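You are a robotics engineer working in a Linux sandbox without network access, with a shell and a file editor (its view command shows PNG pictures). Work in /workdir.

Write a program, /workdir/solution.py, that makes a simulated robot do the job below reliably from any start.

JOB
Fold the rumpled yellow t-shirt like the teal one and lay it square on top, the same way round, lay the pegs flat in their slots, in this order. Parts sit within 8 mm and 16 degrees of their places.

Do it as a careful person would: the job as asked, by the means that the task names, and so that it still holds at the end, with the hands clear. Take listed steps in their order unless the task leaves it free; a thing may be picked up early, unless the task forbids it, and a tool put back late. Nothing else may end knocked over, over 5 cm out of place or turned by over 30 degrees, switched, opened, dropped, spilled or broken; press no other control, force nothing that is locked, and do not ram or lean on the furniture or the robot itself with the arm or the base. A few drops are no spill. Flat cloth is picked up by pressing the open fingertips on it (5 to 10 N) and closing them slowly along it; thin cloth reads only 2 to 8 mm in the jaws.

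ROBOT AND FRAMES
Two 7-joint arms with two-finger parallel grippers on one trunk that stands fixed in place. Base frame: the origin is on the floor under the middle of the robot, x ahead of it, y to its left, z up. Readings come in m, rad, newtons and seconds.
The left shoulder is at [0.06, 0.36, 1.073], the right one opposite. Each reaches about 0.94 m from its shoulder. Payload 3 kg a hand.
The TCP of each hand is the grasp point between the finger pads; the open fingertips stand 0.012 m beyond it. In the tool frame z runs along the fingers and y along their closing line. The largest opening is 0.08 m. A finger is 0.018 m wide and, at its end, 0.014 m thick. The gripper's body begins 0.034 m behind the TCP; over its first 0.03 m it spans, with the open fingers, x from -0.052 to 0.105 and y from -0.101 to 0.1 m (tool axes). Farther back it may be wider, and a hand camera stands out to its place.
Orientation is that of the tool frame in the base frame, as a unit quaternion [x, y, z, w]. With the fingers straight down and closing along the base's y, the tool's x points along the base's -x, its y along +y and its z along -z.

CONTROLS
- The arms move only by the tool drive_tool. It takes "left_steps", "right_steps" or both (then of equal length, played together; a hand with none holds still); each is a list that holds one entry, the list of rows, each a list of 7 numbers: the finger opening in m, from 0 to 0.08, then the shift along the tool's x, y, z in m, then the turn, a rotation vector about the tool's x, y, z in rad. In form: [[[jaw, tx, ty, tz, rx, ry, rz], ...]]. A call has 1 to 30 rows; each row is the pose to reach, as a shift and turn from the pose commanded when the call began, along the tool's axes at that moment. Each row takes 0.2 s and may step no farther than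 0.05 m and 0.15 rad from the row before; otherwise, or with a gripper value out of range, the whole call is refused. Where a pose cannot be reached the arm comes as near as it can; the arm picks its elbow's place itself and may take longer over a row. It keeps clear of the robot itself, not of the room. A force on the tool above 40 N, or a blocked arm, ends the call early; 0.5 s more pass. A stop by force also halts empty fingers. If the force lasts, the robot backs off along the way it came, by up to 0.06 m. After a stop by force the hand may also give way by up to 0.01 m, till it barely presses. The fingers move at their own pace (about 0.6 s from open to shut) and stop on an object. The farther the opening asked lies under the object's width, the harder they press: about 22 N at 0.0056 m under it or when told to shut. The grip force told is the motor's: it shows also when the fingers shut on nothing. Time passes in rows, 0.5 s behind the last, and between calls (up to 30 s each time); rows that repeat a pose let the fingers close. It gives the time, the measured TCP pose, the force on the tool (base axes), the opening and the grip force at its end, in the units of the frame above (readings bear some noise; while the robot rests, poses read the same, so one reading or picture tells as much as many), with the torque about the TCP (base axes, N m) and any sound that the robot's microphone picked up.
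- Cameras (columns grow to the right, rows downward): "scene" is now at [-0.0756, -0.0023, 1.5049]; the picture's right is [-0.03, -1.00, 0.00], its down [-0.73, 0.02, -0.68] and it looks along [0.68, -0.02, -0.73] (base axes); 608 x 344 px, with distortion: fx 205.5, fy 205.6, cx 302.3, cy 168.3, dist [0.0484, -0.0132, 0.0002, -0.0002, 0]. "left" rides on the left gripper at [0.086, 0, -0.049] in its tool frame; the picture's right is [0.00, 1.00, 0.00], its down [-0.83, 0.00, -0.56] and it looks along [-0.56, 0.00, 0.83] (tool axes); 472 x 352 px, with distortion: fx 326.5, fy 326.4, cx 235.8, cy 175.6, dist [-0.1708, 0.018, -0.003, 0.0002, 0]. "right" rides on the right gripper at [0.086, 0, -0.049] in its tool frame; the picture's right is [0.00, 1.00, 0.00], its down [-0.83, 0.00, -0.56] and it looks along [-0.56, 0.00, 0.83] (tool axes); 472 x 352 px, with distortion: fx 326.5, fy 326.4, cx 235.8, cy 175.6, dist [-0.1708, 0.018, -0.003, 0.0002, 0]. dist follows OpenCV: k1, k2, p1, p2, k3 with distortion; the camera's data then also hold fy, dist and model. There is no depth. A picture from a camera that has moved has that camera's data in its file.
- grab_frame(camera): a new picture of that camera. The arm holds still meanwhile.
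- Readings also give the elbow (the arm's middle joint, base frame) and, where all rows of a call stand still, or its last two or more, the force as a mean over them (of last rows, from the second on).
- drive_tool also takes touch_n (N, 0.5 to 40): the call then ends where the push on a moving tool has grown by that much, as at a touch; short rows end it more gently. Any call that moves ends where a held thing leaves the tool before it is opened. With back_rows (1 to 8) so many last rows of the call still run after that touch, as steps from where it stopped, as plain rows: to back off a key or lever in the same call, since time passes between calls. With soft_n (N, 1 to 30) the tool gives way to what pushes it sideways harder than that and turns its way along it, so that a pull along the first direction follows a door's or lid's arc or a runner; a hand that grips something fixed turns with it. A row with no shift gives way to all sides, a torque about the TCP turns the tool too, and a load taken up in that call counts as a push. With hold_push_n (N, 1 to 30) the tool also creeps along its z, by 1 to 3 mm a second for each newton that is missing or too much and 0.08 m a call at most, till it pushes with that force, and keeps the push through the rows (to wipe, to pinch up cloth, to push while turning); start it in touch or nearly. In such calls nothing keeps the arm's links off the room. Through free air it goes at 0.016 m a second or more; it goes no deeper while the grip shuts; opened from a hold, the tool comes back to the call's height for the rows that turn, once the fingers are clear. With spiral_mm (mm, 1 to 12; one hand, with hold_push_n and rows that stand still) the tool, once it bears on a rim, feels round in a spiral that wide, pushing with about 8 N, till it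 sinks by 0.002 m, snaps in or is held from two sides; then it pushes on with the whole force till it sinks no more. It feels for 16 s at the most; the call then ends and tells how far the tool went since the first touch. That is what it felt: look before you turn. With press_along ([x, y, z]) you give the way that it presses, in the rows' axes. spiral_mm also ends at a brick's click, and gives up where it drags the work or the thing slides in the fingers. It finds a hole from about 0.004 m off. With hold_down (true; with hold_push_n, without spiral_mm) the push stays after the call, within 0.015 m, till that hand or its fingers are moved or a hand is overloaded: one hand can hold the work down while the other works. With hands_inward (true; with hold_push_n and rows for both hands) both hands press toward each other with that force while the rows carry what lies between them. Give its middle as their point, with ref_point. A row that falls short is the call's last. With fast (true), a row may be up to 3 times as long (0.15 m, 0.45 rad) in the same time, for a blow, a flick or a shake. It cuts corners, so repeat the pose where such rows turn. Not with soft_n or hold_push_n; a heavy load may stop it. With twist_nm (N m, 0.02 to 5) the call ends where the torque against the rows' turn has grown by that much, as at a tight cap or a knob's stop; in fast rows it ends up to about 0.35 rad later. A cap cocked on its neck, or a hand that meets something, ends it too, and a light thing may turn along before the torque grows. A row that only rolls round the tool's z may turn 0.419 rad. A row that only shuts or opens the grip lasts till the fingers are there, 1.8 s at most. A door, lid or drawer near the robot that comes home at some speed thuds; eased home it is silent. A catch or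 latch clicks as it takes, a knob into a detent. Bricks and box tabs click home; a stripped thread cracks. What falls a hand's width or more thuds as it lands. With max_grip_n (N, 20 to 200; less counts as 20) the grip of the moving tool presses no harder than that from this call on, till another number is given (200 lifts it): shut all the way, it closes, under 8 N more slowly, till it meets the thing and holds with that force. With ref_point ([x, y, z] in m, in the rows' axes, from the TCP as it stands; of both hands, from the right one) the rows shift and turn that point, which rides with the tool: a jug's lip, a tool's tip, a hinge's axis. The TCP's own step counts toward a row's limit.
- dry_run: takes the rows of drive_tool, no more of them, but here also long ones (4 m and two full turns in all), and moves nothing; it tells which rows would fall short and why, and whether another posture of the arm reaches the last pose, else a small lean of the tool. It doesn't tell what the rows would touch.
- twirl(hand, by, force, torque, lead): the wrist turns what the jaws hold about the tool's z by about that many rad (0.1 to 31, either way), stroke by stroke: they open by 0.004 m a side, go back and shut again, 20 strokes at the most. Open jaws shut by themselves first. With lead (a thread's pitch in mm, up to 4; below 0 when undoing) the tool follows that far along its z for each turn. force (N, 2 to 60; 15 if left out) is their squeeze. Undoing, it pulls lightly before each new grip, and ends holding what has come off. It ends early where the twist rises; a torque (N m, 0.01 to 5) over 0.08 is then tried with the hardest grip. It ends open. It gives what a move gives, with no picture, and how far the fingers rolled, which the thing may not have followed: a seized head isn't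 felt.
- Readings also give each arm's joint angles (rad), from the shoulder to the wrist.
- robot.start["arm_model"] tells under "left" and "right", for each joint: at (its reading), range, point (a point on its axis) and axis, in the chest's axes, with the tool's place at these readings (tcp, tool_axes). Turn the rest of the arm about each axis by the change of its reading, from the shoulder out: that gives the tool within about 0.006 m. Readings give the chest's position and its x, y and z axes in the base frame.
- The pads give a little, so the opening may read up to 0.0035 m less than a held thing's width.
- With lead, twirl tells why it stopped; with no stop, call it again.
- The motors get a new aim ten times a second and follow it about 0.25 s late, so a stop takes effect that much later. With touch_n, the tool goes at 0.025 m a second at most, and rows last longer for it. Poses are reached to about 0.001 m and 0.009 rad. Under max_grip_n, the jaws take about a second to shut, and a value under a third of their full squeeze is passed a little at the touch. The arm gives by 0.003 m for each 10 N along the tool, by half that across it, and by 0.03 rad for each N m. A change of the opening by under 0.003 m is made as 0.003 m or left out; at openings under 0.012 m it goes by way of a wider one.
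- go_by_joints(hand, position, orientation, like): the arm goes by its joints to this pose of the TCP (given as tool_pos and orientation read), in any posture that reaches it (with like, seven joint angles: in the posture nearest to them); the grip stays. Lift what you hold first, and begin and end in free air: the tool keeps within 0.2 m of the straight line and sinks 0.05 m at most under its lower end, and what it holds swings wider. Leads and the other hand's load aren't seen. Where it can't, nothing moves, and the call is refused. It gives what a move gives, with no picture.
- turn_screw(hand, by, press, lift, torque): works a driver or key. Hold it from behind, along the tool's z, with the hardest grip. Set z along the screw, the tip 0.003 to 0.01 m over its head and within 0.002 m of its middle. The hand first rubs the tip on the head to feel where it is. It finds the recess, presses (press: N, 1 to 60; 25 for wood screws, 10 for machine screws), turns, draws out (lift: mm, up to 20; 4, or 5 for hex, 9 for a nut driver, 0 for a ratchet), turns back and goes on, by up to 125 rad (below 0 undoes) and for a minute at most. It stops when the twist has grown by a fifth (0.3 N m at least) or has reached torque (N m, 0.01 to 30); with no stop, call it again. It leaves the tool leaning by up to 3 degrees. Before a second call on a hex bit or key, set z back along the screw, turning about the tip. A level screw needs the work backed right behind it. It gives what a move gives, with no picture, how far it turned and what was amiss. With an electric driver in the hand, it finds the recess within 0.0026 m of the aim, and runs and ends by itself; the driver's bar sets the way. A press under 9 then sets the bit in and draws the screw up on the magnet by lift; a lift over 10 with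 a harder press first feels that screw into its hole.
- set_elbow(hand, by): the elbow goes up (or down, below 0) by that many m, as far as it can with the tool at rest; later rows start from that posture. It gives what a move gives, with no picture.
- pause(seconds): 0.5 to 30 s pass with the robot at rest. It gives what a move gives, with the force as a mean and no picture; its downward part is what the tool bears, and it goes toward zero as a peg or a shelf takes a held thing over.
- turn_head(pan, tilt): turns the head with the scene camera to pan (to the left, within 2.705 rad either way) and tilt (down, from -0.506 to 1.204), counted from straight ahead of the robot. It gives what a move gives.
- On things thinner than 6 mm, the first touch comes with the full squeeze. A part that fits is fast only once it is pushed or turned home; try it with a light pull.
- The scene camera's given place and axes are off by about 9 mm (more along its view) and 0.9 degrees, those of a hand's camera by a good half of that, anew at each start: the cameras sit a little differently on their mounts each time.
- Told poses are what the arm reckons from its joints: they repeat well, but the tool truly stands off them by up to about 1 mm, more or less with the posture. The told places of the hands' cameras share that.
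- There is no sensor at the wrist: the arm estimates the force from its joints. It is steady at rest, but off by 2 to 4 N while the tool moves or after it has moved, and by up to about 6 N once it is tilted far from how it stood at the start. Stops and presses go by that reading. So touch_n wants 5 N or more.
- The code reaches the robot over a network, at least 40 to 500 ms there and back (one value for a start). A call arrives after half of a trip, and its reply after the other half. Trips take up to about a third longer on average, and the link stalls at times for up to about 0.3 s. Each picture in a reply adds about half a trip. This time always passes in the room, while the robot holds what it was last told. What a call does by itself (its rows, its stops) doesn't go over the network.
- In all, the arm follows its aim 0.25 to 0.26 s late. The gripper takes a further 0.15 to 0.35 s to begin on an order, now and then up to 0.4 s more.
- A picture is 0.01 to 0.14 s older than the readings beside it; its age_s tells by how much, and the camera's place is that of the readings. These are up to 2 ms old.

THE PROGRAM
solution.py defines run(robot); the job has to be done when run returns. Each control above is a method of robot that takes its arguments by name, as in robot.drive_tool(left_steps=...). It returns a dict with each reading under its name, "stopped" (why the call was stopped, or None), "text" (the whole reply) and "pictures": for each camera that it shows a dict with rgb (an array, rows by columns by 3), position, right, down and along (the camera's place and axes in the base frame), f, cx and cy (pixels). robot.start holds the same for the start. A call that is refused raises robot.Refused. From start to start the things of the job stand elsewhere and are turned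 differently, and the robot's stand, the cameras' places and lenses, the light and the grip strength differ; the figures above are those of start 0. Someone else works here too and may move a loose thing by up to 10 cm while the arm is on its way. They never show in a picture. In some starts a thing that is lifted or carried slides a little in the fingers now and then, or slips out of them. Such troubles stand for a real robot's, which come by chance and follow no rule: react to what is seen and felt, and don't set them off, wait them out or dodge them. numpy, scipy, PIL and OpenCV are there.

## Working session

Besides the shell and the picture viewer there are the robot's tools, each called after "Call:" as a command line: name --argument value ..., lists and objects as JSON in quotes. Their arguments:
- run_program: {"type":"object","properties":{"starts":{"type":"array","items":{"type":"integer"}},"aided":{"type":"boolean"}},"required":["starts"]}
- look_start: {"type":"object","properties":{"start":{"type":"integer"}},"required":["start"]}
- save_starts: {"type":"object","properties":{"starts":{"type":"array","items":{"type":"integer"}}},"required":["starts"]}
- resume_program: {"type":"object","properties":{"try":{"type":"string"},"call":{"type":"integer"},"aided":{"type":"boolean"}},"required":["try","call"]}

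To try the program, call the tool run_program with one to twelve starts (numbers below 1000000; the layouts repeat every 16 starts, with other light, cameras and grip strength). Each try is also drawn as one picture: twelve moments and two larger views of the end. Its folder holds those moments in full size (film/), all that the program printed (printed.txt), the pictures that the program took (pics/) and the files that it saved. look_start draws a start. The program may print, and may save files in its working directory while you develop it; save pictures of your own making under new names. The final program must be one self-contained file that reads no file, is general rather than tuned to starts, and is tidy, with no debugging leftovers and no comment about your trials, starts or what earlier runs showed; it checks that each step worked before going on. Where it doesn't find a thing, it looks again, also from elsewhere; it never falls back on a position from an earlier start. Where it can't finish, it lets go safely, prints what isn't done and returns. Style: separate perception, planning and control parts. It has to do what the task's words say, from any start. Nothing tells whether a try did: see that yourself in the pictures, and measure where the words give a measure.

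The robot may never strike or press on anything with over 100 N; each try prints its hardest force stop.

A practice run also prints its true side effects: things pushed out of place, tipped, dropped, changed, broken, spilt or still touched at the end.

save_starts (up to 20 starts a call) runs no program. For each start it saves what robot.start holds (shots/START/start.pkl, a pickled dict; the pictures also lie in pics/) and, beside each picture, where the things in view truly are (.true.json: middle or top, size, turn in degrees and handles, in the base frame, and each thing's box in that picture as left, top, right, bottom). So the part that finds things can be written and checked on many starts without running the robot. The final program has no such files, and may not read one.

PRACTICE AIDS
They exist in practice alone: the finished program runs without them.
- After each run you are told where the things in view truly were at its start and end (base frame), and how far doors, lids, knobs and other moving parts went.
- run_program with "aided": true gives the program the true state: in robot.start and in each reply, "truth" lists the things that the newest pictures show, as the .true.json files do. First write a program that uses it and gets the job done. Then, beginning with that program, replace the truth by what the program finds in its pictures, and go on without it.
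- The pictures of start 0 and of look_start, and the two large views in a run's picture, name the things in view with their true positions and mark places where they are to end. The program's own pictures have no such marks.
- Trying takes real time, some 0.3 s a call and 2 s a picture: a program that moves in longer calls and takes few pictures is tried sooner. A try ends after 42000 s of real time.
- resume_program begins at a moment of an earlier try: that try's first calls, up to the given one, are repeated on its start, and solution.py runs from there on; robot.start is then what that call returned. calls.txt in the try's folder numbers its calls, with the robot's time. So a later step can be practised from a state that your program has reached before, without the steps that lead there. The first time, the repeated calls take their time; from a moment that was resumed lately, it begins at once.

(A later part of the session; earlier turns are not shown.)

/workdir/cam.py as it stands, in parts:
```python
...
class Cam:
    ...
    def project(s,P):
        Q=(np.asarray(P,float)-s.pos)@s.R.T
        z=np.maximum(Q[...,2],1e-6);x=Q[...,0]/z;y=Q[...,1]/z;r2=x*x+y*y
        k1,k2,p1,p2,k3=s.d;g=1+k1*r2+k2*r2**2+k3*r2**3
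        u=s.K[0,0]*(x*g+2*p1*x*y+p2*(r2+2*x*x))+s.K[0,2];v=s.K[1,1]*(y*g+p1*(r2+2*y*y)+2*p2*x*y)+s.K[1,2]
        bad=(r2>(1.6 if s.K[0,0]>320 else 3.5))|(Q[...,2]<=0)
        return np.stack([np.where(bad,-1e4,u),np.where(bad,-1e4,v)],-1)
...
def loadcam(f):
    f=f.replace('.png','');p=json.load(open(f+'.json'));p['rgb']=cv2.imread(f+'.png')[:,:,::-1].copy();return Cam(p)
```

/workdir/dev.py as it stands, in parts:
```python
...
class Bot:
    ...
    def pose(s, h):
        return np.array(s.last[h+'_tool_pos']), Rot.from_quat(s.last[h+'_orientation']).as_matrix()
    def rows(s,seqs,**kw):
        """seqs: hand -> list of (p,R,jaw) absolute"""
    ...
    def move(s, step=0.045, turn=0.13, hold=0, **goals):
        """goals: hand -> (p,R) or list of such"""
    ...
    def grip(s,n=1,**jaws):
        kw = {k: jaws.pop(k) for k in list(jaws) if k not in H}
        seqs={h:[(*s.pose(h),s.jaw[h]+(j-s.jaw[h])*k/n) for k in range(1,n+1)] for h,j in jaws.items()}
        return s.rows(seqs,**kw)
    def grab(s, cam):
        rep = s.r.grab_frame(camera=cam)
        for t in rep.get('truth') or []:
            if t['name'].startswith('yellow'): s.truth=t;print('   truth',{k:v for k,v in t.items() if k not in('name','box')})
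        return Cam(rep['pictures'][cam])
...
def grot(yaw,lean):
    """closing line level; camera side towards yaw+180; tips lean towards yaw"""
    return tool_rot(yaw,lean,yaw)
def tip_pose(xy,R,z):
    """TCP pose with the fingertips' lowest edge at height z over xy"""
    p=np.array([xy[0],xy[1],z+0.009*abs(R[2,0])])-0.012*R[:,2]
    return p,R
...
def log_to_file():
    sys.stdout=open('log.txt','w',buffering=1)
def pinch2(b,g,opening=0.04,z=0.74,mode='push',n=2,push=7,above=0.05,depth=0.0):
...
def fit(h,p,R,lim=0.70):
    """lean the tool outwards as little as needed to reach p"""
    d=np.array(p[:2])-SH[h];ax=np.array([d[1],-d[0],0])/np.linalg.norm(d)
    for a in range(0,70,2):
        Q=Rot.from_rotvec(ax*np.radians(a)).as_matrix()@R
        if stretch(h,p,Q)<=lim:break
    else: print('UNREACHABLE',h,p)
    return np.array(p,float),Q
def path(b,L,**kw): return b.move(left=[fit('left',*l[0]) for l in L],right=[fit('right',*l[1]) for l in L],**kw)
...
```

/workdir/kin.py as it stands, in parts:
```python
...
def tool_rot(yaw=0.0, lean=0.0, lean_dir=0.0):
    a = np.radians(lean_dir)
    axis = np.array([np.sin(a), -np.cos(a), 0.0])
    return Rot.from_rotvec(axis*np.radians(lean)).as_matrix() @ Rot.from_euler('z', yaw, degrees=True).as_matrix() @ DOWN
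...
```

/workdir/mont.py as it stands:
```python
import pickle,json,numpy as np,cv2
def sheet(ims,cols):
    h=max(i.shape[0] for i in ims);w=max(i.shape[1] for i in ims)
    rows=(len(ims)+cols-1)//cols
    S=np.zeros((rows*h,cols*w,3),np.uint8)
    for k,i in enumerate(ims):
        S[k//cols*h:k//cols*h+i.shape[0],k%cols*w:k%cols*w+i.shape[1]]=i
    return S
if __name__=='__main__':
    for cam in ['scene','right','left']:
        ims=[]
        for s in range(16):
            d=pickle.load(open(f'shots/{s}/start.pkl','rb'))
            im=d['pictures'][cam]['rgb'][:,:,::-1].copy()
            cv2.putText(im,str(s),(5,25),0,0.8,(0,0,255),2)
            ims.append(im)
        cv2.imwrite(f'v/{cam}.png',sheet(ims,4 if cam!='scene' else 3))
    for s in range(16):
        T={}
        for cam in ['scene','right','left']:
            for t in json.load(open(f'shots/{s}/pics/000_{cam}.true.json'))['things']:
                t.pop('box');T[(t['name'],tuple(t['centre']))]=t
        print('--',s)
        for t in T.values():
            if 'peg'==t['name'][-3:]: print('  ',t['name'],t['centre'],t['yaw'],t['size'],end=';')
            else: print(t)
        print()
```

Call:
run_program --starts '[0,1,2,3,4,5]' --aided true

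```text
start 0: the program ran to its end; ended at 133 s after 93 calls; force stops 0; side effects: none; picture: runs/009_start0/film.png
truly, at the start (base frame, m): yellow t-shirt middle [0.821, -0.126, 0.772], its own corners (two of the hem, then the upper outer ends) [[0.742, -0.13, 0.741], [0.814, -0.122, 0.741], [0.87, -0.224, 0.741], [0.766, -0.049, 0.741]], the middle of its top edge [0.905, -0.148, 0.745], 21% lying open; peg holder middle [0.862, 0.3, 0.753], turned -92.0 degrees; red peg middle [0.747, 0.37, 0.754], turned -8.0 degrees; red peg middle [0.745, 0.304, 0.754], turned -178.0 degrees; red peg middle [0.742, 0.238, 0.754], turned 3.0 degrees; red peg middle [0.643, 0.348, 0.754], turned 167.0 degrees; red peg middle [0.64, 0.268, 0.754], turned -16.0 degrees; cork mat middle [0.757, 0.304, 0.743], turned -92.0 degrees
truly, at the end (base frame, m): yellow t-shirt middle [0.821, -0.126, 0.772], its own corners (two of the hem, then the upper outer ends) [[0.742, -0.13, 0.741], [0.814, -0.122, 0.741], [0.87, -0.224, 0.741], [0.766, -0.049, 0.741]], the middle of its top edge [0.905, -0.148, 0.745], 21% lying open; peg holder middle [0.862, 0.303, 0.753], turned -92.0 degrees; red peg middle [0.864, 0.37, 0.762], turned -1.0 degrees; red peg middle [0.862, 0.301, 0.762], turned 176.0 degrees; red peg middle [0.86, 0.235, 0.762], turned -1.0 degrees; red peg middle [0.863, 0.336, 0.762], turned 175.0 degrees; red peg middle [0.862, 0.268, 0.762], turned 2.0 degrees; cork mat middle [0.757, 0.304, 0.743], turned -92.0 degrees

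start 1: the program crashed; ended at 0 s after 0 calls; force stops 0; side effects: none; picture: runs/009_start1/film.png
truly, at the start (base frame, m): yellow t-shirt middle [0.821, -0.126, 0.772], its own corners (two of the hem, then the upper outer ends) [[0.742, -0.13, 0.741], [0.814, -0.122, 0.741], [0.87, -0.225, 0.741], [0.766, -0.049, 0.741]], the middle of its top edge [0.905, -0.149, 0.745], 21% lying open; peg holder middle [0.864, 0.285, 0.753], turned -90.0 degrees; red peg middle [0.748, 0.352, 0.754], turned -6.0 degrees; red peg middle [0.747, 0.286, 0.754], turned -176.0 degrees; red peg middle [0.747, 0.22, 0.754], turned 5.0 degrees; red peg middle [0.645, 0.327, 0.754], turned 169.0 degrees; red peg middle [0.644, 0.247, 0.754], turned -14.0 degrees
truly, at the end (base frame, m): yellow t-shirt middle [0.821, -0.126, 0.772], its own corners (two of the hem, then the upper outer ends) [[0.742, -0.13, 0.741], [0.814, -0.122, 0.741], [0.87, -0.225, 0.741], [0.766, -0.049, 0.741]], the middle of its top edge [0.905, -0.149, 0.745], 21% lying open; peg holder middle [0.864, 0.285, 0.753], turned -90.0 degrees; red peg middle [0.748, 0.352, 0.754], turned -6.0 degrees; red peg middle [0.747, 0.286, 0.754], turned -176.0 degrees; red peg middle [0.747, 0.22, 0.754], turned 5.0 degrees; red peg middle [0.645, 0.327, 0.754], turned 169.0 degrees; red peg middle [0.644, 0.247, 0.754], turned -14.0 degrees
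Traceback (most recent call last):
  File "solution.py", line 6, in run
    mat=thing(robot.start,'cork')['centre']
        ~~~~~^^^^^^^^^^^^^^^^^^^^
  File "/workdir/dev.py", line 112, in thing
    def thing(rep,name): return [t for t in rep['truth'] if t['name'].startswith(name)][0]
                                ~~~~~~~~~~~~~~~~~~~~~~~~~~~~~~~~~~~~~~~~~~~~~~~~~~~~~~~^^^
IndexError: list index out of range

start 2: the program ran to its end; ended at 108 s after 93 calls; force stops 0; side effects: none; picture: runs/009_start2/film.png
truly, at the start (base frame, m): yellow t-shirt middle [0.821, -0.126, 0.772], its own corners (two of the hem, then the upper outer ends) [[0.742, -0.13, 0.741], [0.814, -0.122, 0.741], [0.87, -0.224, 0.741], [0.766, -0.049, 0.741]], the middle of its top edge [0.905, -0.148, 0.745], 21% lying open; peg holder middle [0.863, 0.295, 0.753], turned -90.0 degrees; red peg middle [0.746, 0.361, 0.754], turned -6.0 degrees; red peg middle [0.746, 0.295, 0.754], turned -176.0 degrees; red peg middle [0.746, 0.229, 0.754], turned 5.0 degrees; red peg middle [0.643, 0.335, 0.754], turned 169.0 degrees; red peg middle [0.643, 0.255, 0.754], turned -14.0 degrees; cork mat middle [0.758, 0.295, 0.743], turned -90.0 degrees
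truly, at the end (base frame, m): yellow t-shirt middle [0.821, -0.126, 0.772], its own corners (two of the hem, then the upper outer ends) [[0.742, -0.13, 0.741], [0.814, -0.122, 0.741], [0.87, -0.224, 0.741], [0.766, -0.049, 0.741]], the middle of its top edge [0.905, -0.148, 0.745], 21% lying open; peg holder middle [0.863, 0.295, 0.753], turned -90.0 degrees; red peg middle [0.864, 0.367, 0.762], turned -6.0 degrees; red peg middle [0.863, 0.296, 0.762], turned 179.0 degrees; red peg middle [0.867, 0.228, 0.766], turned 0.0 degrees; red peg middle [0.862, 0.333, 0.762], turned -176.0 degrees; red peg middle [0.864, 0.262, 0.762], turned 1.0 degrees; cork mat middle [0.758, 0.295, 0.743], turned -90.0 degrees

start 3: the program ran to its end; ended at 143 s after 93 calls; force stops 0; side effects: none; picture: runs/009_start3/film.png
truly, at the start (base frame, m): yellow t-shirt middle [0.821, -0.126, 0.772], its own corners (two of the hem, then the upper outer ends) [[0.742, -0.13, 0.741], [0.814, -0.122, 0.741], [0.87, -0.225, 0.741], [0.766, -0.049, 0.741]], the middle of its top edge [0.905, -0.149, 0.745], 21% lying open; peg holder middle [0.863, 0.295, 0.753], turned -90.0 degrees; red peg middle [0.746, 0.361, 0.754], turned -6.0 degrees; red peg middle [0.746, 0.295, 0.754], turned -176.0 degrees; red peg middle [0.746, 0.229, 0.754], turned 5.0 degrees; red peg middle [0.643, 0.335, 0.754], turned 169.0 degrees; red peg middle [0.643, 0.255, 0.754], turned -14.0 degrees; cork mat middle [0.758, 0.295, 0.743], turned -90.0 degrees
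truly, at the end (base frame, m): yellow t-shirt middle [0.821, -0.126, 0.772], its own corners (two of the hem, then the upper outer ends) [[0.742, -0.13, 0.741], [0.814, -0.122, 0.741], [0.87, -0.225, 0.741], [0.766, -0.049, 0.741]], the middle of its top edge [0.905, -0.149, 0.745], 21% lying open; peg holder middle [0.863, 0.295, 0.753], turned -90.0 degrees; red peg middle [0.864, 0.367, 0.762], turned -4.0 degrees; red peg middle [0.863, 0.296, 0.762], turned -180.0 degrees; red peg middle [0.863, 0.227, 0.762], turned 0.0 degrees; red peg middle [0.862, 0.333, 0.762], turned -177.0 degrees; red peg middle [0.862, 0.263, 0.762], turned -1.0 degrees; cork mat middle [0.758, 0.295, 0.743], turned -90.0 degrees; folded teal t-shirt middle [0.729, -0.426, 0.777], turned -88.0 degrees; folded red t-shirt middle [0.728, -0.422, 0.756], turned -90.0 degrees; white laundry board middle [0.726, -0.423, 0.743], turned -89.0 degrees

start 4: the program crashed; ended at 0 s after 0 calls; force stops 0; side effects: none; picture: runs/009_start4/film.png
truly, at the start (base frame, m): yellow t-shirt middle [0.821, -0.126, 0.772], its own corners (two of the hem, then the upper outer ends) [[0.742, -0.13, 0.741], [0.814, -0.122, 0.741], [0.87, -0.225, 0.741], [0.766, -0.049, 0.741]], the middle of its top edge [0.905, -0.149, 0.745], 21% lying open; peg holder middle [0.863, 0.295, 0.753], turned -90.0 degrees; red peg middle [0.746, 0.361, 0.754], turned -6.0 degrees; red peg middle [0.746, 0.295, 0.754], turned -176.0 degrees; red peg middle [0.746, 0.229, 0.754], turned 5.0 degrees; red peg middle [0.643, 0.335, 0.754], turned 169.0 degrees; red peg middle [0.643, 0.255, 0.754], turned -14.0 degrees
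truly, at the end (base frame, m): yellow t-shirt middle [0.821, -0.126, 0.772], its own corners (two of the hem, then the upper outer ends) [[0.742, -0.13, 0.741], [0.814, -0.122, 0.741], [0.87, -0.225, 0.741], [0.766, -0.049, 0.741]], the middle of its top edge [0.905, -0.149, 0.745], 21% lying open; peg holder middle [0.863, 0.295, 0.753], turned -90.0 degrees; red peg middle [0.746, 0.361, 0.754], turned -6.0 degrees; red peg middle [0.746, 0.295, 0.754], turned -176.0 degrees; red peg middle [0.746, 0.229, 0.754], turned 5.0 degrees; red peg middle [0.643, 0.335, 0.754], turned 169.0 degrees; red peg middle [0.643, 0.255, 0.754], turned -14.0 degrees
Traceback (most recent call last):
  File "solution.py", line 6, in run
    mat=thing(robot.start,'cork')['centre']
        ~~~~~^^^^^^^^^^^^^^^^^^^^
  File "/workdir/dev.py", line 112, in thing
    def thing(rep,name): return [t for t in rep['truth'] if t['name'].startswith(name)][0]
                                ~~~~~~~~~~~~~~~~~~~~~~~~~~~~~~~~~~~~~~~~~~~~~~~~~~~~~~~^^^
IndexError: list index out of range

start 5: the program crashed; ended at 0 s after 0 calls; force stops 0; side effects: none; picture: runs/009_start5/film.png
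truly, at the start (base frame, m): yellow t-shirt middle [0.821, -0.126, 0.772], its own corners (two of the hem, then the upper outer ends) [[0.742, -0.13, 0.741], [0.814, -0.122, 0.741], [0.87, -0.224, 0.741], [0.766, -0.049, 0.741]], the middle of its top edge [0.905, -0.148, 0.745], 21% lying open; peg holder middle [0.863, 0.29, 0.753], turned -90.0 degrees; red peg middle [0.746, 0.356, 0.754], turned -6.0 degrees; red peg middle [0.746, 0.29, 0.754], turned -176.0 degrees; red peg middle [0.746, 0.224, 0.754], turned 5.0 degrees; red peg middle [0.643, 0.33, 0.754], turned 169.0 degrees; red peg middle [0.643, 0.25, 0.754], turned -14.0 degrees
truly, at the end (base frame, m): yellow t-shirt middle [0.821, -0.126, 0.772], its own corners (two of the hem, then the upper outer ends) [[0.742, -0.13, 0.741], [0.814, -0.122, 0.741], [0.87, -0.224, 0.741], [0.766, -0.049, 0.741]], the middle of its top edge [0.905, -0.148, 0.745], 21% lying open; peg holder middle [0.863, 0.29, 0.753], turned -90.0 degrees; red peg middle [0.746, 0.356, 0.754], turned -6.0 degrees; red peg middle [0.746, 0.29, 0.754], turned -176.0 degrees; red peg middle [0.746, 0.224, 0.754], turned 5.0 degrees; red peg middle [0.643, 0.33, 0.754], turned 169.0 degrees; red peg middle [0.643, 0.25, 0.754], turned -14.0 degrees
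Traceback (most recent call last):
  File "solution.py", line 6, in run
    mat=thing(robot.start,'cork')['centre']
        ~~~~~^^^^^^^^^^^^^^^^^^^^
  File "/workdir/dev.py", line 112, in thing
    def thing(rep,name): return [t for t in rep['truth'] if t['name'].startswith(name)][0]
                                ~~~~~~~~~~~~~~~~~~~~~~~~~~~~~~~~~~~~~~~~~~~~~~~~~~~~~~~^^^
IndexError: list index out of range
```

```bash
cd /workdir; sed -n 10,30p runs/009_start0/log.txt | cut -c1-230; tail -9 runs/009_start0/log.txt | cut -c1-200; grep -h -A1 touch_n runs/009_start[23]/log.txt | grep -v '^--' | cut -c1-190|head -30; python show.py 9 raw 8:14,-3:-1 0,3 4
```

```text
   truth {'centre': [0.821, -0.126, 0.772], 'corners': [[0.868, -0.244, 0.748], [0.92, -0.17, 0.742], [0.75, -0.026, 0.743], [0.72, -0.075, 0.744]], 'top_z': 0.851, 'own_corners': [[0.742, -0.13, 0.741], [0.814, -0.122, 0.741], [0
[17.4] 9 rows 8s   | l [0.36  0.36  1.149] err 1mm 0deg F[-0.5, 0.8, 0.8] o0.0799
[20.9] 10 rows 9s   | r [0.591 0.106 0.998] err 2mm 0deg F[-0.1, 0.1, -0.7] o0.0799
   truth {'centre': [0.821, -0.126, 0.772], 'corners': [[0.868, -0.244, 0.748], [0.92, -0.17, 0.742], [0.75, -0.026, 0.743], [0.72, -0.075, 0.744]], 'top_z': 0.851, 'own_corners': [[0.742, -0.13, 0.741], [0.814, -0.122, 0.741], [0
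[24.7] 7 rows 9s   | r [0.747 0.08  1.001] err 1mm 0deg F[-0.3, -0.4, -0.6] o0.0799
   truth {'centre': [0.821, -0.126, 0.772], 'corners': [[0.868, -0.244, 0.748], [0.92, -0.17, 0.742], [0.75, -0.026, 0.743], [0.72, -0.075, 0.744]], 'top_z': 0.851, 'own_corners': [[0.742, -0.13, 0.741], [0.814, -0.122, 0.741], [0
[28.3] 11 rows 8s   | r [0.569 0.216 0.999] err 2mm 0deg F[0.3, 0.2, -1.6] o0.0799
   truth {'centre': [0.821, -0.126, 0.772], 'corners': [[0.868, -0.244, 0.748], [0.92, -0.17, 0.742], [0.75, -0.026, 0.743], [0.72, -0.075, 0.744]], 'top_z': 0.851, 'own_corners': [[0.742, -0.13, 0.741], [0.814, -0.122, 0.741], [0
[31.9] 12 rows 8s   | r [ 0.502 -0.3    1.1  ] err 2mm 0deg F[-0.6, 0.4, -1.6] o0.0799
[35.3] 9 rows 9s   | l [0.698 0.306 1.018] err 3mm 0deg F[-0.3, 0.0, 0.5] o0.0799
[{'name': 'red peg', 'centre': [0.747, 0.37, 0.754], 'size': [0.074, 0.021, 0.016], 'yaw': -8.0, 'tilt': 0, 'foot_top_z': [0.746, 0.762]}, {'name': 'red peg', 'centre': [0.745, 0.304, 0.754], 'size': [0.074, 0.021, 0.016], 'yaw': 
[37.6] 5 rows 5s   | l [0.836 0.301 0.88 ] err 2mm 0deg F[-0.6, 0.1, 3.0] o0.0799
   truth {'centre': [0.821, -0.126, 0.772], 'corners': [[0.868, -0.244, 0.748], [0.92, -0.17, 0.742], [0.75, -0.026, 0.743], [0.72, -0.075, 0.744]], 'top_z': 0.851, 'own_corners': [[0.742, -0.13, 0.741], [0.814, -0.122, 0.741], [0
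[40.3] 3 rows 6s   | l [0.746 0.369 0.814] err 3mm 0deg F[0.1, 0.4, 1.1] o0.0401
   truth {'centre': [0.821, -0.126, 0.772], 'corners': [[0.868, -0.244, 0.748], [0.92, -0.17, 0.742], [0.75, -0.026, 0.743], [0.72, -0.075, 0.744]], 'top_z': 0.851, 'own_corners': [[0.742, -0.13, 0.741], [0.814, -0.122, 0.741], [0
[43.0] 3 rows 8s   | l [0.745 0.371 0.768] err 1mm 0deg F[-0.6, -1.0, 0.9] o0.0401
[44.4] 1 rows 5s   | l [0.745 0.371 0.767] err 0mm 0deg F[-0.5, -1.0, 0.9] o0.0156
[45.6] 1 rows 4s   | l [0.745 0.37  0.806] err 0mm 0deg F[-0.5, -1.0, 0.5] o0.0156
[{'name': 'red peg', 'centre': [0.747, 0.37, 0.793], 'size': [0.074, 0.021, 0.016], 'yaw': -7.0, 'tilt': 0, 'foot_top_z': [0.785, 0.801]}, {'name': 'red peg', 'centre': [0.745, 0.304, 0.754], 'size': [0.074, 0.021, 0.016], 'yaw': 
[48.2] 5 rows 9s   | l [0.863 0.368 0.786] err 1mm 0deg F[0.5, -0.4, 1.3] o0.0156
   truth {'centre': [0.821, -0.126, 0.772], 'corners': [[0.868, -0.244, 0.748], [0.92, -0.17, 0.742], [0.75, -0.026, 0.743], [0.72, -0.075, 0.744]], 'top_z': 0.851, 'own_corners': [[0.742, -0.13, 0.741], [0.814, -0.122, 0.741], [0
[117.9] 7 rows 6s   | l [0.55  0.099 1.002] err 2mm 0deg F[-1.4, -0.6, 1.2] o0.0797 | r [ 0.75  -0.25   1.001] err 1mm 0deg F[-0.3, -0.2, -0.3] o0.0799
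[120.4] 5 rows 7s   | r [ 0.75  -0.062  0.929] err 2mm 0deg F[-1.4, -0.7, -1.1] o0.0799
[126.9] 4 rows 16s  {'touch_n': 8} | l [ 0.55  -0.029  0.944] err 34mm 0deg F[-0.4, -1.2, 1.1] o0.0797
[127.9] 2 rows 4s  {'touch_n': 8} | l [ 0.55  -0.029  0.944] err 53mm 0deg F[-0.3, -1.0, 1.1] o0.0797
[128.9] 2 rows 3s  {'touch_n': 8} | l [ 0.55  -0.029  0.944] err 69mm 0deg F[-0.3, -1.1, 1.0] o0.0797
[130.0] 2 rows 3s  {'touch_n': 8} | l [ 0.55  -0.029  0.944] err 83mm 0deg F[-0.4, -1.1, 0.9] o0.0797
   truth {'centre': [0.821, -0.126, 0.772], 'corners': [[0.868, -0.244, 0.748], [0.92, -0.17, 0.742], [0.75, -0.026, 0.743], [0.72, -0.075, 0.744]], 'top_z': 0.851, 'own_corners': [[0.742, -0.13, 0.74
[132.4] 5 rows 7s   | l [0.501 0.15  1.001] err 1mm 0deg F[-0.8, -0.2, 1.4] o0.0797
18:47:09
[41.8] 1 rows 5s  {'touch_n': 6} | l [0.861 0.363 0.775] err 1mm 0deg F[1.1, 0.6, 1.6] o0.0159
[43.4] 1 rows 5s   | l [0.861 0.362 0.775] err 1mm 0deg F[1.5, 1.1, 1.6] o0.0227
[52.6] 1 rows 4s  {'touch_n': 6} | l [0.861 0.329 0.775] err 0mm 0deg F[-0.1, 1.3, -0.4] o0.0159
[53.8] 1 rows 4s   | l [0.861 0.33  0.775] err 1mm 1deg F[1.0, 0.2, 0.6] o0.023
[62.3] 1 rows 3s  {'touch_n': 6} | l [0.861 0.295 0.775] err 0mm 0deg F[0.0, 0.1, 0.5] o0.0159
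[63.4] 1 rows 4s   | l [0.861 0.295 0.775] err 0mm 0deg F[0.0, 0.0, 0.7] o0.0227
[74.1] 1 rows 3s  {'touch_n': 6} | l [0.861 0.261 0.775] err 0mm 0deg F[0.0, 1.0, 1.3] o0.0154
[75.3] 1 rows 3s   | l [0.861 0.261 0.774] err 0mm 1deg F[0.4, 1.3, 1.0] o0.0224
[84.6] 1 rows 4s  {'touch_n': 6} | l [0.861 0.227 0.776] err 1mm 0deg F[0.1, 1.2, 5.5] o0.0151
[85.8] 1 rows 4s   | l [0.861 0.227 0.775] err 1mm 0deg F[2.1, 0.2, 1.5] o0.0221
[102.4] 4 rows 17s  {'touch_n': 8} | l [ 0.549 -0.06   0.93 ] err 1mm 0deg F[-1.9, 1.8, 1.0] o0.0799
[104.0] 1 rows 5s  {'touch_n': 8} | l [ 0.55  -0.061  0.93 ] err 40mm 0deg F[-2.7, 3.3, 0.0] o0.0799
[104.7] 2 rows 2s  {'touch_n': 8} | l [ 0.55  -0.061  0.93 ] err 60mm 0deg F[-2.6, 3.2, 0.1] o0.0799
[105.5] 2 rows 2s  {'touch_n': 8} | l [ 0.55  -0.061  0.93 ] err 75mm 0deg F[-2.7, 3.3, 0.0] o0.0799
   truth {'centre': [0.821, -0.126, 0.772], 'corners': [[0.868, -0.244, 0.748], [0.92, -0.17, 0.742], [0.75, -0.026, 0.743], [0.72, -0.075, 0.744]], 'top_z': 0.851, 'own_corners': [[0.742, -
[50.0] 1 rows 6s  {'touch_n': 6} | l [0.861 0.363 0.775] err 0mm 0deg F[-0.3, 1.8, -0.1] o0.0155
[51.5] 1 rows 7s   | l [0.861 0.363 0.775] err 0mm 0deg F[0.7, 1.3, -0.4] o0.0226
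[65.7] 1 rows 6s  {'touch_n': 6} | l [0.861 0.329 0.775] err 0mm 0deg F[0.3, 1.8, -0.7] o0.0161
[67.6] 1 rows 7s   | l [0.861 0.329 0.775] err 0mm 0deg F[0.4, 1.7, -0.7] o0.0229
[81.3] 1 rows 5s  {'touch_n': 6} | l [0.861 0.295 0.775] err 1mm 0deg F[-0.6, 2.0, -0.2] o0.0161
[83.2] 1 rows 7s   | l [0.861 0.295 0.775] err 0mm 0deg F[-1.3, 1.9, 0.4] o0.0229
[97.5] 1 rows 4s  {'touch_n': 6} | l [0.861 0.261 0.775] err 0mm 0deg F[0.7, 2.4, -0.9] o0.0158
[99.1] 1 rows 5s   | l [0.861 0.261 0.775] err 0mm 0deg F[0.7, 2.4, -0.8] o0.0229
[112.8] 1 rows 7s  {'touch_n': 6} | l [0.861 0.226 0.775] err 1mm 0deg F[-0.7, 1.5, -0.7] o0.0158
[114.7] 1 rows 7s   | l [0.861 0.227 0.775] err 1mm 0deg F[-0.6, 1.4, -1.1] o0.0229
[136.1] 4 rows 27s  {'touch_n': 8} | l [ 0.55 -0.06  0.93] err 1mm 0deg F[0.4, 2.5, -1.9] o0.08
[137.3] 1 rows 4s  {'touch_n': 8} | l [ 0.549 -0.06   0.93 ] err 41mm 0deg F[0.3, 2.5, -1.8] o0.08
[138.4] 2 rows 3s  {'touch_n': 8} | l [ 0.55 -0.06  0.93] err 60mm 0deg F[-0.9, 2.8, -2.5] o0.08
[139.5] 2 rows 4s  {'touch_n': 8} | l [ 0.55 -0.06  0.93] err 75mm 0deg F[-1.0, 2.9, -2.5] o0.08
   truth {'centre': [0.821, -0.126, 0.772], 'corners': [[0.868, -0.244, 0.748], [0.92, -0.17, 0.742], [0.75, -0.027, 0.743], [0.72, -0.075, 0.744]], 'top_z': 0.851, 'own_corners': [[0.742, -
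```

View /workdir/v/a.png

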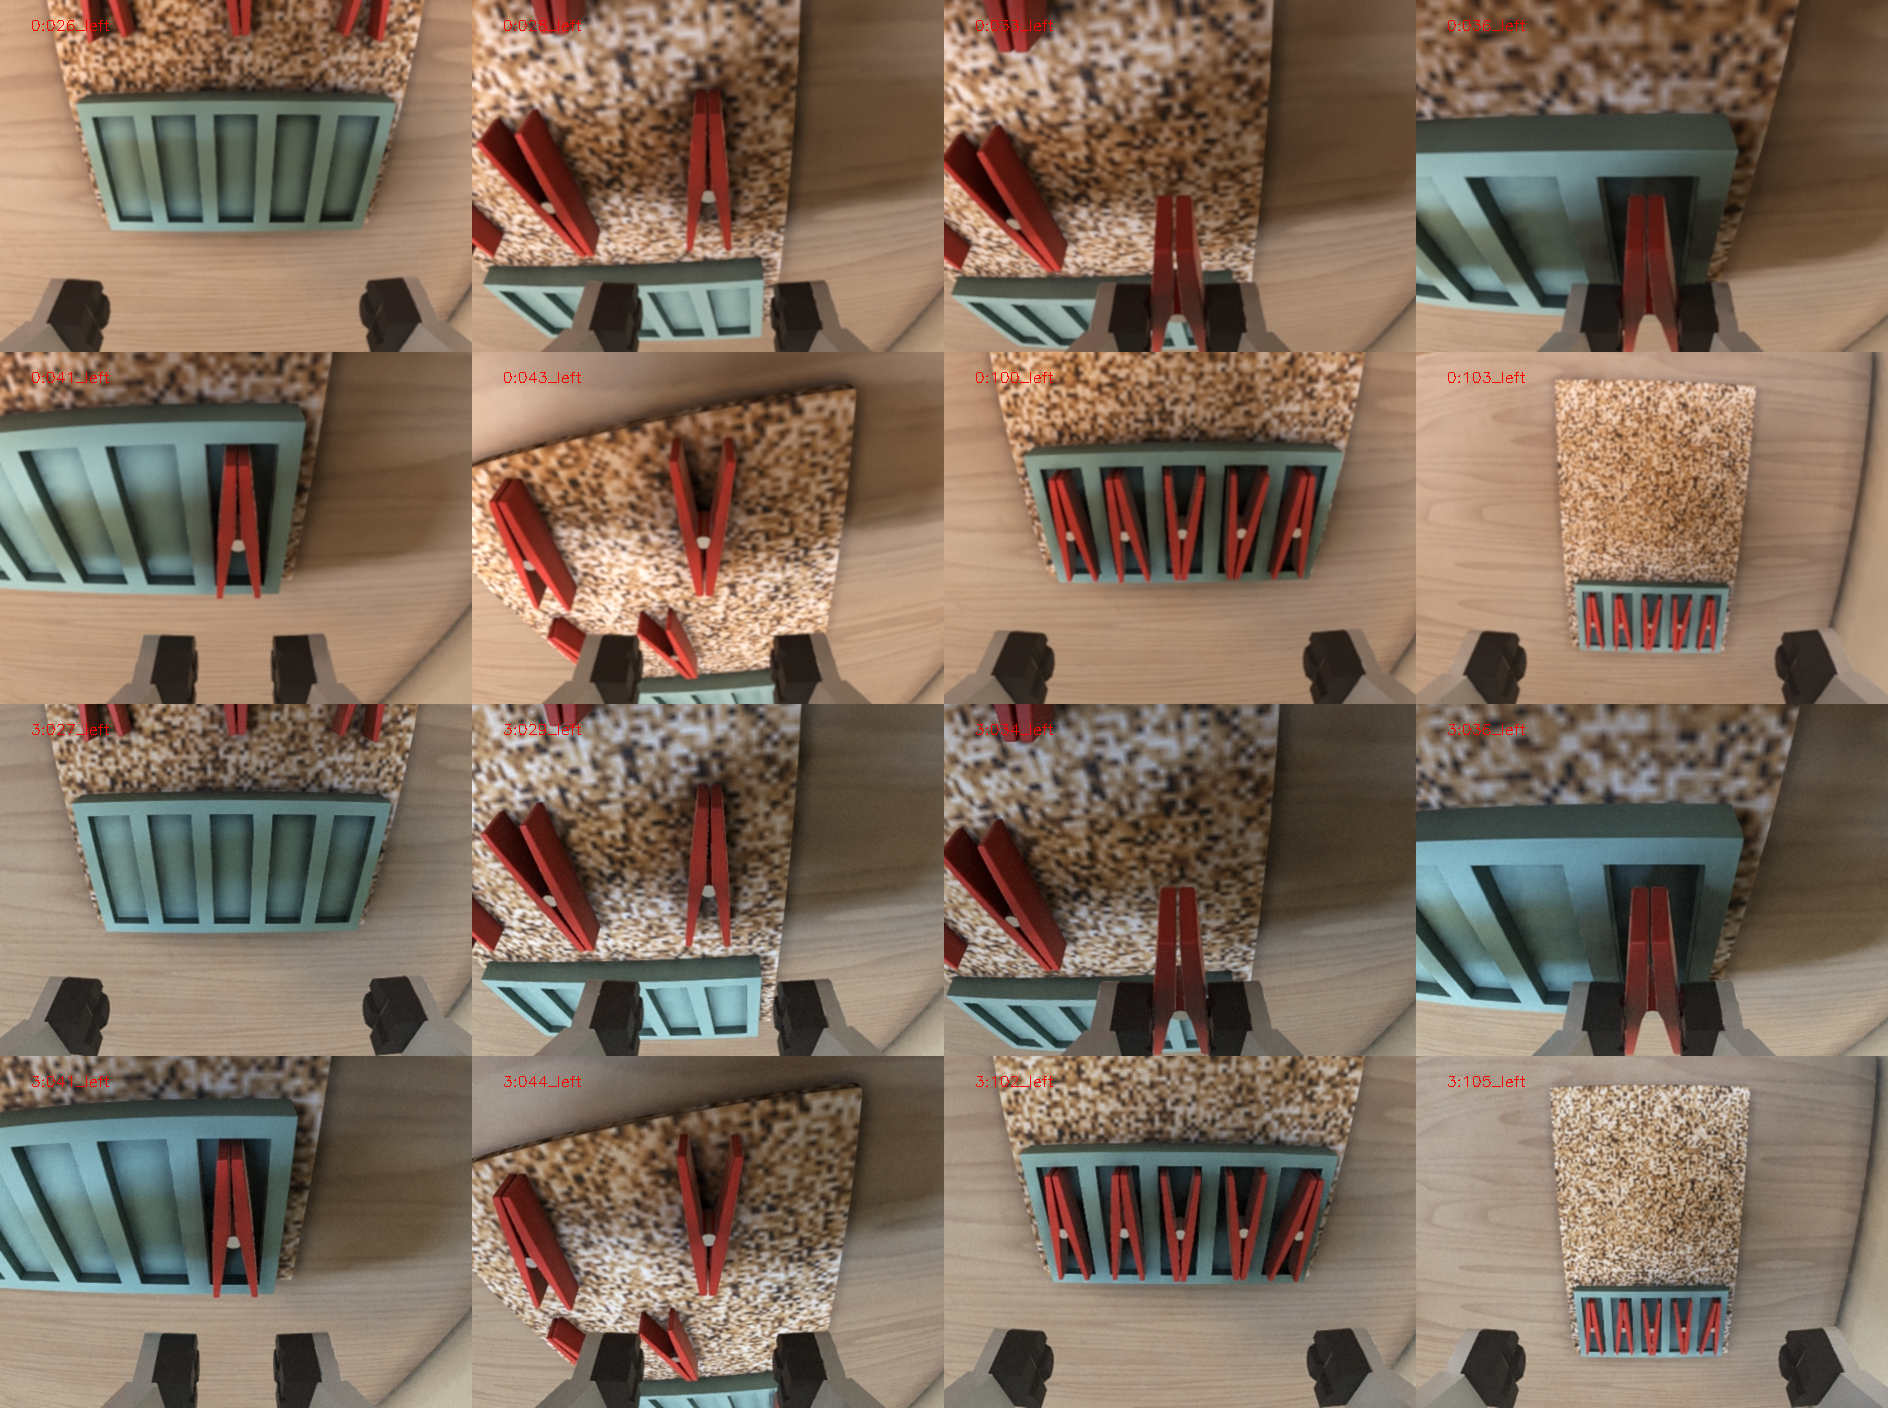

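```bash
cd /workdir
cat > solution.py <<'E'
import sys; sys.path.insert(0,'/workdir')
from dev import *
def run(robot):
    log_to_file()
    b = Bot(robot)
    b.move(left=([0.55,0.2,0.95],grot(0,0)),right=([0.65,-0.25,0.95],grot(0,0)))
    def dry(name,L):
        args={}
        for i,h in enumerate(H):
            p0,R0=b.pose(h)
            args[h+'_steps']=[[[0.08,*(R0.T@(np.array(l[i][0])-p0)),*Rot.from_matrix(R0.T@l[i][1]).as_rotvec()] for l in L]]
        try: print(name,robot.dry_run(**args)['text'][:600])
        except robot.Refused as e: print(name,'refused',e)
    ds=[0.30,0.24,0.22,0.20,0.18,0.16,0.14,0.12,0.10,0.08];z=0.76
    for ry,rl in((0,0),(0,-10),(170,0),(170,10)):
        for ll in(25,45,60):
            dry(f'x r{ry},{rl} l{ll}',[(([0.74-d,-0.06,z],grot(0,ll)),([0.74,-0.06,z],grot(ry,rl))) for d in ds])
    for ll in(25,45):
        for ly in (-30,-60):
            dry(f'xs l{ly},{ll}',[(([0.74-d,-0.06,z],tool_rot(0,ll,ly)),([0.74,-0.06,z],grot(0,0))) for d in ds])
    for rl in(0,10,20):
        for ll in(0,20,40):
            dry(f'y r{rl} l{ll}',[(([0.66,-0.2+d,z],grot(-90,ll)),([0.66,-0.2,z],grot(90,rl))) for d in ds])
E
```

```text
(no output)
```

Call:
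run_program --starts '[2]' --aided true

```text
start 2: the program ran to its end; ended at 4 s after 26 calls; force stops 0; side effects: none; picture: runs/010_start2/film.png
truly, at the start (base frame, m): yellow t-shirt middle [0.821, -0.126, 0.772], its own corners (two of the hem, then the upper outer ends) [[0.742, -0.13, 0.741], [0.814, -0.122, 0.741], [0.87, -0.224, 0.741], [0.766, -0.049, 0.741]], the middle of its top edge [0.905, -0.148, 0.745], 21% lying open; peg holder middle [0.863, 0.295, 0.753], turned -90.0 degrees; red peg middle [0.746, 0.361, 0.754], turned -6.0 degrees; red peg middle [0.746, 0.295, 0.754], turned -176.0 degrees; red peg middle [0.746, 0.229, 0.754], turned 5.0 degrees; red peg middle [0.643, 0.335, 0.754], turned 169.0 degrees; red peg middle [0.643, 0.255, 0.754], turned -14.0 degrees; cork mat middle [0.758, 0.295, 0.743], turned -90.0 degrees
truly, at the end (base frame, m): yellow t-shirt middle [0.821, -0.126, 0.772], its own corners (two of the hem, then the upper outer ends) [[0.742, -0.13, 0.741], [0.814, -0.122, 0.741], [0.87, -0.224, 0.741], [0.766, -0.049, 0.741]], the middle of its top edge [0.905, -0.148, 0.745], 21% lying open; peg holder middle [0.863, 0.295, 0.753], turned -90.0 degrees; red peg middle [0.746, 0.361, 0.754], turned -6.0 degrees; red peg middle [0.746, 0.295, 0.754], turned -176.0 degrees; red peg middle [0.746, 0.229, 0.754], turned 5.0 degrees; red peg middle [0.643, 0.335, 0.754], turned 169.0 degrees; red peg middle [0.643, 0.255, 0.754], turned -14.0 degrees; cork mat middle [0.758, 0.295, 0.743], turned -90.0 degrees; folded teal t-shirt middle [0.73, -0.509, 0.777], turned -89.0 degrees; folded red t-shirt middle [0.729, -0.506, 0.756], turned -92.0 degrees; white laundry board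 middle [0.728, -0.506, 0.743], turned -90.0 degrees
```

```bash
cd /workdir; cut -c1-420 runs/010_start2/log.txt
```

```text
[1.8] 6 rows 6s   | l [0.55 0.2  0.95] err 1mm 0deg F[-0.3, 2.3, 0.4] o0.0799 | r [ 0.65  -0.249  0.95 ] err 1mm 0deg F[-0.7, -0.2, -0.6] o0.0799
x r0,0 l25 left hand would fall short: row 7, 8, 9, 10 (row 7: the arm would meet the other arm; short by 0.004 m and 0.0 rad; another posture of the arm reaches the last pose)
x r0,0 l45 every row is in reach
x r0,0 l60 every row is in reach
x r0,-10 l25 left hand would fall short: row 9, 10 (row 9: the arm would meet the other arm; short by 0.013 m and 0.0 rad; another posture of the arm reaches the last pose)
x r0,-10 l45 every row is in reach
x r0,-10 l60 every row is in reach
x r170,0 l25 left hand would fall short: row 8, 9, 10 (row 8: the arm would meet the other arm; short by 0.019 m and 0.0 rad; another posture of the arm reaches the last pose)
x r170,0 l45 every row is in reach
x r170,0 l60 every row is in reach
x r170,10 l25 left hand would fall short: row 10 (row 10: the arm would meet the other arm; short by 0.021 m and 0.0 rad; another posture of the arm reaches the last pose)
x r170,10 l45 every row is in reach
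x r170,10 l60 every row is in reach
xs l-30,25 left hand would fall short: row 7, 8, 9, 10 (row 7: the arm would meet the other arm; short by 0.006 m and 0.0 rad; another posture of the arm reaches the last pose)
xs l-60,25 left hand would fall short: row 7, 8, 9, 10 (row 7: the arm would meet the other arm; short by 0.023 m and 0.0 rad; another posture of the arm reaches the last pose)
xs l-30,45 every row is in reach
xs l-60,45 every row is in reach
y r0 l0 left hand would fall short: row 9, 10 (row 9: the arm would meet the other arm; short by 0.01 m and 0.0 rad; no clear posture reaches the last pose from here; it does with the tool turned by [0.0, -0.262, 0.0] rad about the base axes)
y r0 l20 every row is in reach
y r0 l40 every row is in reach
y r10 l0 left hand would fall short: row 10 (row 10: the arm would meet the other arm; short by 0.01 m and 0.0 rad; no clear posture reaches the last pose from here; it does with the tool turned by [0.0, -0.262, 0.0] rad about the base axes)
y r10 l20 every row is in reach
y r10 l40 every row is in reach
y r20 l0 every row is in reach
y r20 l20 every row is in reach
y r20 l40 every row is in reach
```

```bash
cd /workdir
cp runs/008_start0/solution.py base8.py
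python - <<'E'
s=open('/workdir/base8.py').read()
s=s[:s.index("    b.grab('scene')\n    J=")]
s=s.replace("if s%2==0: path","path").replace("    else: path(b,[hem(0.57,0.84,0),hem(0.45,0.90,0),hem(0.36,0.85,0),hem(0.33,0.775,0)])\n","")
s=s.replace("mid+u*0.09+","mid+u*0.095+").replace("np.arcsin(0.085/","np.arcsin(0.09/").replace("neck+0.09*u","neck+0.095*u").replace("line(0.86,ym,0.37,-90,25)","line(0.84,ym,0.37,-90,25)")
s+='''    P=[(0.80,0.275,25),(0.74,0.215,25),(0.58,0.165,10),(0.62,0.17,0),(0.68,0.15,0),(0.74,0.105,0),(0.778,0.05,0),(0.79,0.015,0)]
    path(b,[line(x-0.025,ym,h,-90,l) for x,h,l in P[:-4]],step=0.035)
    path(b,[line(x-0.025,ym,h,-90,l) for x,h,l in P[-4:]],step=0.03)
    b.grip(left=0.025,right=0.025)
    b.move(left=(b.pose('left')[0]+[0,0.02,.08],None),right=(b.pose('right')[0]+[0,-0.02,.08],None))
    b.jaw={'right':0.08,'left':0.08}
    b.move(left=([0.60,0.20,1.0],grot(-70,40)),right=([0.58,-0.07,1.05],grot(0,-15)))
    cam=b.grab('right')
    neck=np.array(b.truth['neck'][:2]);yf=neck[1]+0.215
    X=np.arange(0.52,0.9,0.001);uv=cam.project(np.c_[X,X*0+yf,X*0+0.748]).astype(np.float32)
    px=cv2.remap(cam.rgb,uv[None,:,0],uv[None,:,1],cv2.INTER_LINEAR);sat=cv2.cvtColor(px,cv2.COLOR_RGB2HSV)[0]
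    X=X[(sat[:,1]>165)&(sat[:,0]>14)&(sat[:,0]<35)];x0,x1=X.min(),X.max();xc=(x0+x1)/2;print('strip',x0,x1,yf)
    R0=grot(0,0);RL=grot(0,40)
    def rel(**d): b.move(**{h:(b.pose(h)[0]+v,None) for h,v in d.items()},step=0.03)
    def lpinch():
        p,_=tip_pose((x0+0.02,yf),RL,0.745);b.jaw['left']=0.08
        b.move(left=[([0.50,0.10,0.92],RL),(p+[-0.04,0,0.05],RL),(p+[0,0,0.015],RL),(p+[0,0,0.004],RL)])
        b.rows({'left':[(*b.pose('left'),j) for j in(0.08,0.04,0)]},hold_push_n=7,press_along=[float(x) for x in RL.T@[0,0,-1]])
    def laway():
        b.grip(left=0.025);p,R=b.pose('left');b.move(left=[(p-0.05*R[:,2],R),([0.50,0.10,0.92],R),([0.60,0.20,1.0],grot(-70,40))])
    def slide(z,push=False):
        b.grip(right=0.025);b.move(right=[([b.pose('right')[0][0],yf,z],R0),([xc,yf,z],R0)],step=0.025);b.grab('right');b.grab('left')
        if push: b.move(right=([xc,yf,0.762],R0));b.grip(right=0,hold_push_n=7)
        else: b.grip(right=0)
    def rpinch(x,op): pinch2(b,{'right':((x,yf),R0)},op,n=2,z=0.745,above=0.06);b.grab('left')
    if s in(0,1,2):
        rpinch(xc+0.05,[0.05,0.08,0.05][s]);b.grip(right=0.025);rel(right=[0,0,0.05]);b.grab('left')
        rpinch(xc-0.05,0.08)
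        if s==2: rel(right=[0,0,0.015])
        slide(0.785 if s==2 else 0.772,push=s<2)
    elif s in(3,4,5):
        rpinch(xc+0.04,0.08);rel(right=[0,0,[0.015,0.03,0.06][s-3]]);b.grab('left');slide([0.775,0.785,0.80][s-3])
    elif s in(6,7,8,9,10):
        rpinch(x1-0.025,0.08);lpinch()
        if s==10:
            def two(y,h,roll):
                Q=Rot.from_euler('x',-roll,degrees=True).as_matrix()
                return ([x0+0.02,y,0.757+h],Q@RL),([x1-0.025,y,0.757+h],Q@R0)
            path(b,[two(yf,0.2,0),two(yf-0.1,0.2,0),two(yf-0.1,0.16,10),two(yf,0.08,25),two(yf+0.07,0.025,30)],step=0.035)
            b.grip(left=0.03,right=0.03);b.move(**{h:(b.pose(h)[0]-0.06*b.pose(h)[1][:,2],None) for h in H})
            b.jaw={'right':0.08,'left':0.08}
            b.move(left=[([0.50,0.15,0.92],RL),([0.60,0.24,1.0],grot(-70,40))],right=([0.58,-0.03,1.05],grot(0,-15)));b.grab('right')
            yf=np.array(b.truth['corners'])[:,1].max()-0.02;rpinch(xc,0.05)
        else:
            h=[0.001,0.02,0.02,0.05][s-6];rel(left=[0,0,h],right=[0,0,h]);b.grab('right')
            if s<8: laway();b.grab('left');slide(0.772+h*0.5,push=s==6)
            else: slide(0.76+h);laway()
    else: rpinch(xc+0.03,0.08)
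    psi=teal['yaw']+90;a=np.array([np.cos(np.radians(psi)),np.sin(np.radians(psi)),0]);c=np.array([*teal['centre'][:2],0.80])
    def at(d,h,lean): return fit('right',c+a*d+[0,0,h],tool_rot(90+psi,lean,psi))
    b.move(right=([*b.pose('right')[0][:2],1.02],None),step=0.03);b.grab('left')
    b.move(right=[at(0.0,0.24,0),at(0.15,0.22,25)])
    b.grab('scene')
    b.move(right=[at(0.15,0.18,25),at(0.02,0.08,30),at(-0.085,0.025,30)],step=0.03)
    b.grip(right=0.03)
    p,R=b.pose('right');b.move(right=[(p-0.05*R[:,2],R),(p-0.05*R[:,2]+[0,0,.08],R)]);b.jaw['right']=0.08
    b.move(right=([0.66,c[1],1.02],grot(0,-15)))
    b.grab('right')
    print(time.strftime('%X'))
'''
open('/workdir/solution.py','w').write(s)
E
python - <<'E'
import sys;sys.path.insert(0,'/workdir')
from dev import *
import glob
for s in (0,2,4,6,8,10):
    cam=loadcam(sorted(glob.glob(f'/workdir/runs/008_start{s}/pics/*.png'))[-3]);yf=-0.06
    X=np.arange(0.52,0.9,0.001);uv=cam.project(np.c_[X,X*0+yf,X*0+0.748]).astype(np.float32)
    px=cv2.remap(cam.rgb,uv[None,:,0],uv[None,:,1],cv2.INTER_LINEAR);sat=cv2.cvtColor(px,cv2.COLOR_RGB2HSV)[0]
    X=X[(sat[:,1]>165)&(sat[:,0]>14)&(sat[:,0]<35)];print(X.min(),X.max(),sat[60],sat[200])
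print(Rot.from_euler('x',-30,degrees=True).as_matrix()@grot(0,0)[:,2])
E
python -m pyflakes solution.py 2>/dev/null | grep -v "may be undefined\|unable to detect" ; python -m py_compile solution.py
```

```text
0.6270000000000001 0.7910000000000003 [ 10  52 158] [ 22 162 176]
0.6230000000000001 0.7030000000000002 [  6  48 153] [ 22 151 218]
0.6690000000000002 0.7780000000000002 [ 12 105 155] [ 20 183 178]
0.6110000000000001 0.7500000000000002 [ 10  68 164] [ 21 160 223]
0.6220000000000001 0.7200000000000002 [ 11  49 129] [ 22 166 178]
0.6600000000000001 0.7750000000000002 [ 13  72 141] [ 21 182 150]
[ 0.        -0.5       -0.8660254]
```

```bash
cd /workdir; python - <<'E'
s=open('/workdir/solution.py').read()
s=s.replace(";sat=cv2.cvtColor(px,cv2.COLOR_RGB2HSV)[0]","[0].astype(float);q=(px[:,1]-px[:,2])/px.sum(1)").replace("X=X[(sat[:,1]>165)&(sat[:,0]>14)&(sat[:,0]<35)]","X=X[q>(np.median(q[-50:])+np.percentile(q,80))/2]").replace("np.arange(0.52,0.9,0.001)","np.arange(0.555,0.9,0.001)")
open('/workdir/solution.py','w').write(s)
import sys;sys.path.insert(0,'/workdir')
from dev import *
import glob
for s in (0,2,4,6,8,10):
    cam=loadcam(sorted(glob.glob(f'/workdir/runs/008_start{s}/pics/*.png'))[-3]);yf=-0.06
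    X=np.arange(0.555,0.9,0.001);uv=cam.project(np.c_[X,X*0+yf,X*0+0.748]).astype(np.float32)
    px=cv2.remap(cam.rgb,uv[None,:,0],uv[None,:,1],cv2.INTER_LINEAR)[0].astype(float);q=(px[:,1]-px[:,2])/px.sum(1)
    X=X[q>(np.median(q[-50:])+np.percentile(q,80))/2];print(X.min(),X.max())
E
grep -n "q=\|X=X" solution.py
```

```text
0.6250000000000001 0.7970000000000003
0.6210000000000001 0.7620000000000002
0.6670000000000001 0.7890000000000003
0.6090000000000001 0.7830000000000003
0.6200000000000001 0.7820000000000003
0.6580000000000001 0.7840000000000003
48:    px=cv2.remap(cam.rgb,uv[None,:,0],uv[None,:,1],cv2.INTER_LINEAR)[0].astype(float);q=(px[:,1]-px[:,2])/px.sum(1)
49:    X=X[q>(np.median(q[-50:])+np.percentile(q,80))/2];x0,x1=X.min(),X.max();xc=(x0+x1)/2;print('strip',x0,x1,yf)
```

```bash
cd /workdir; sed -i 's|X=X\[q>(np.median(q\[-50:\])+np.percentile(q,80))/2\]|X=X[q>0.62*np.median(q[-50:])+0.38*np.percentile(q,80)]|' solution.py; grep -c "0.62\*np.median" solution.py
```

```text
1
```

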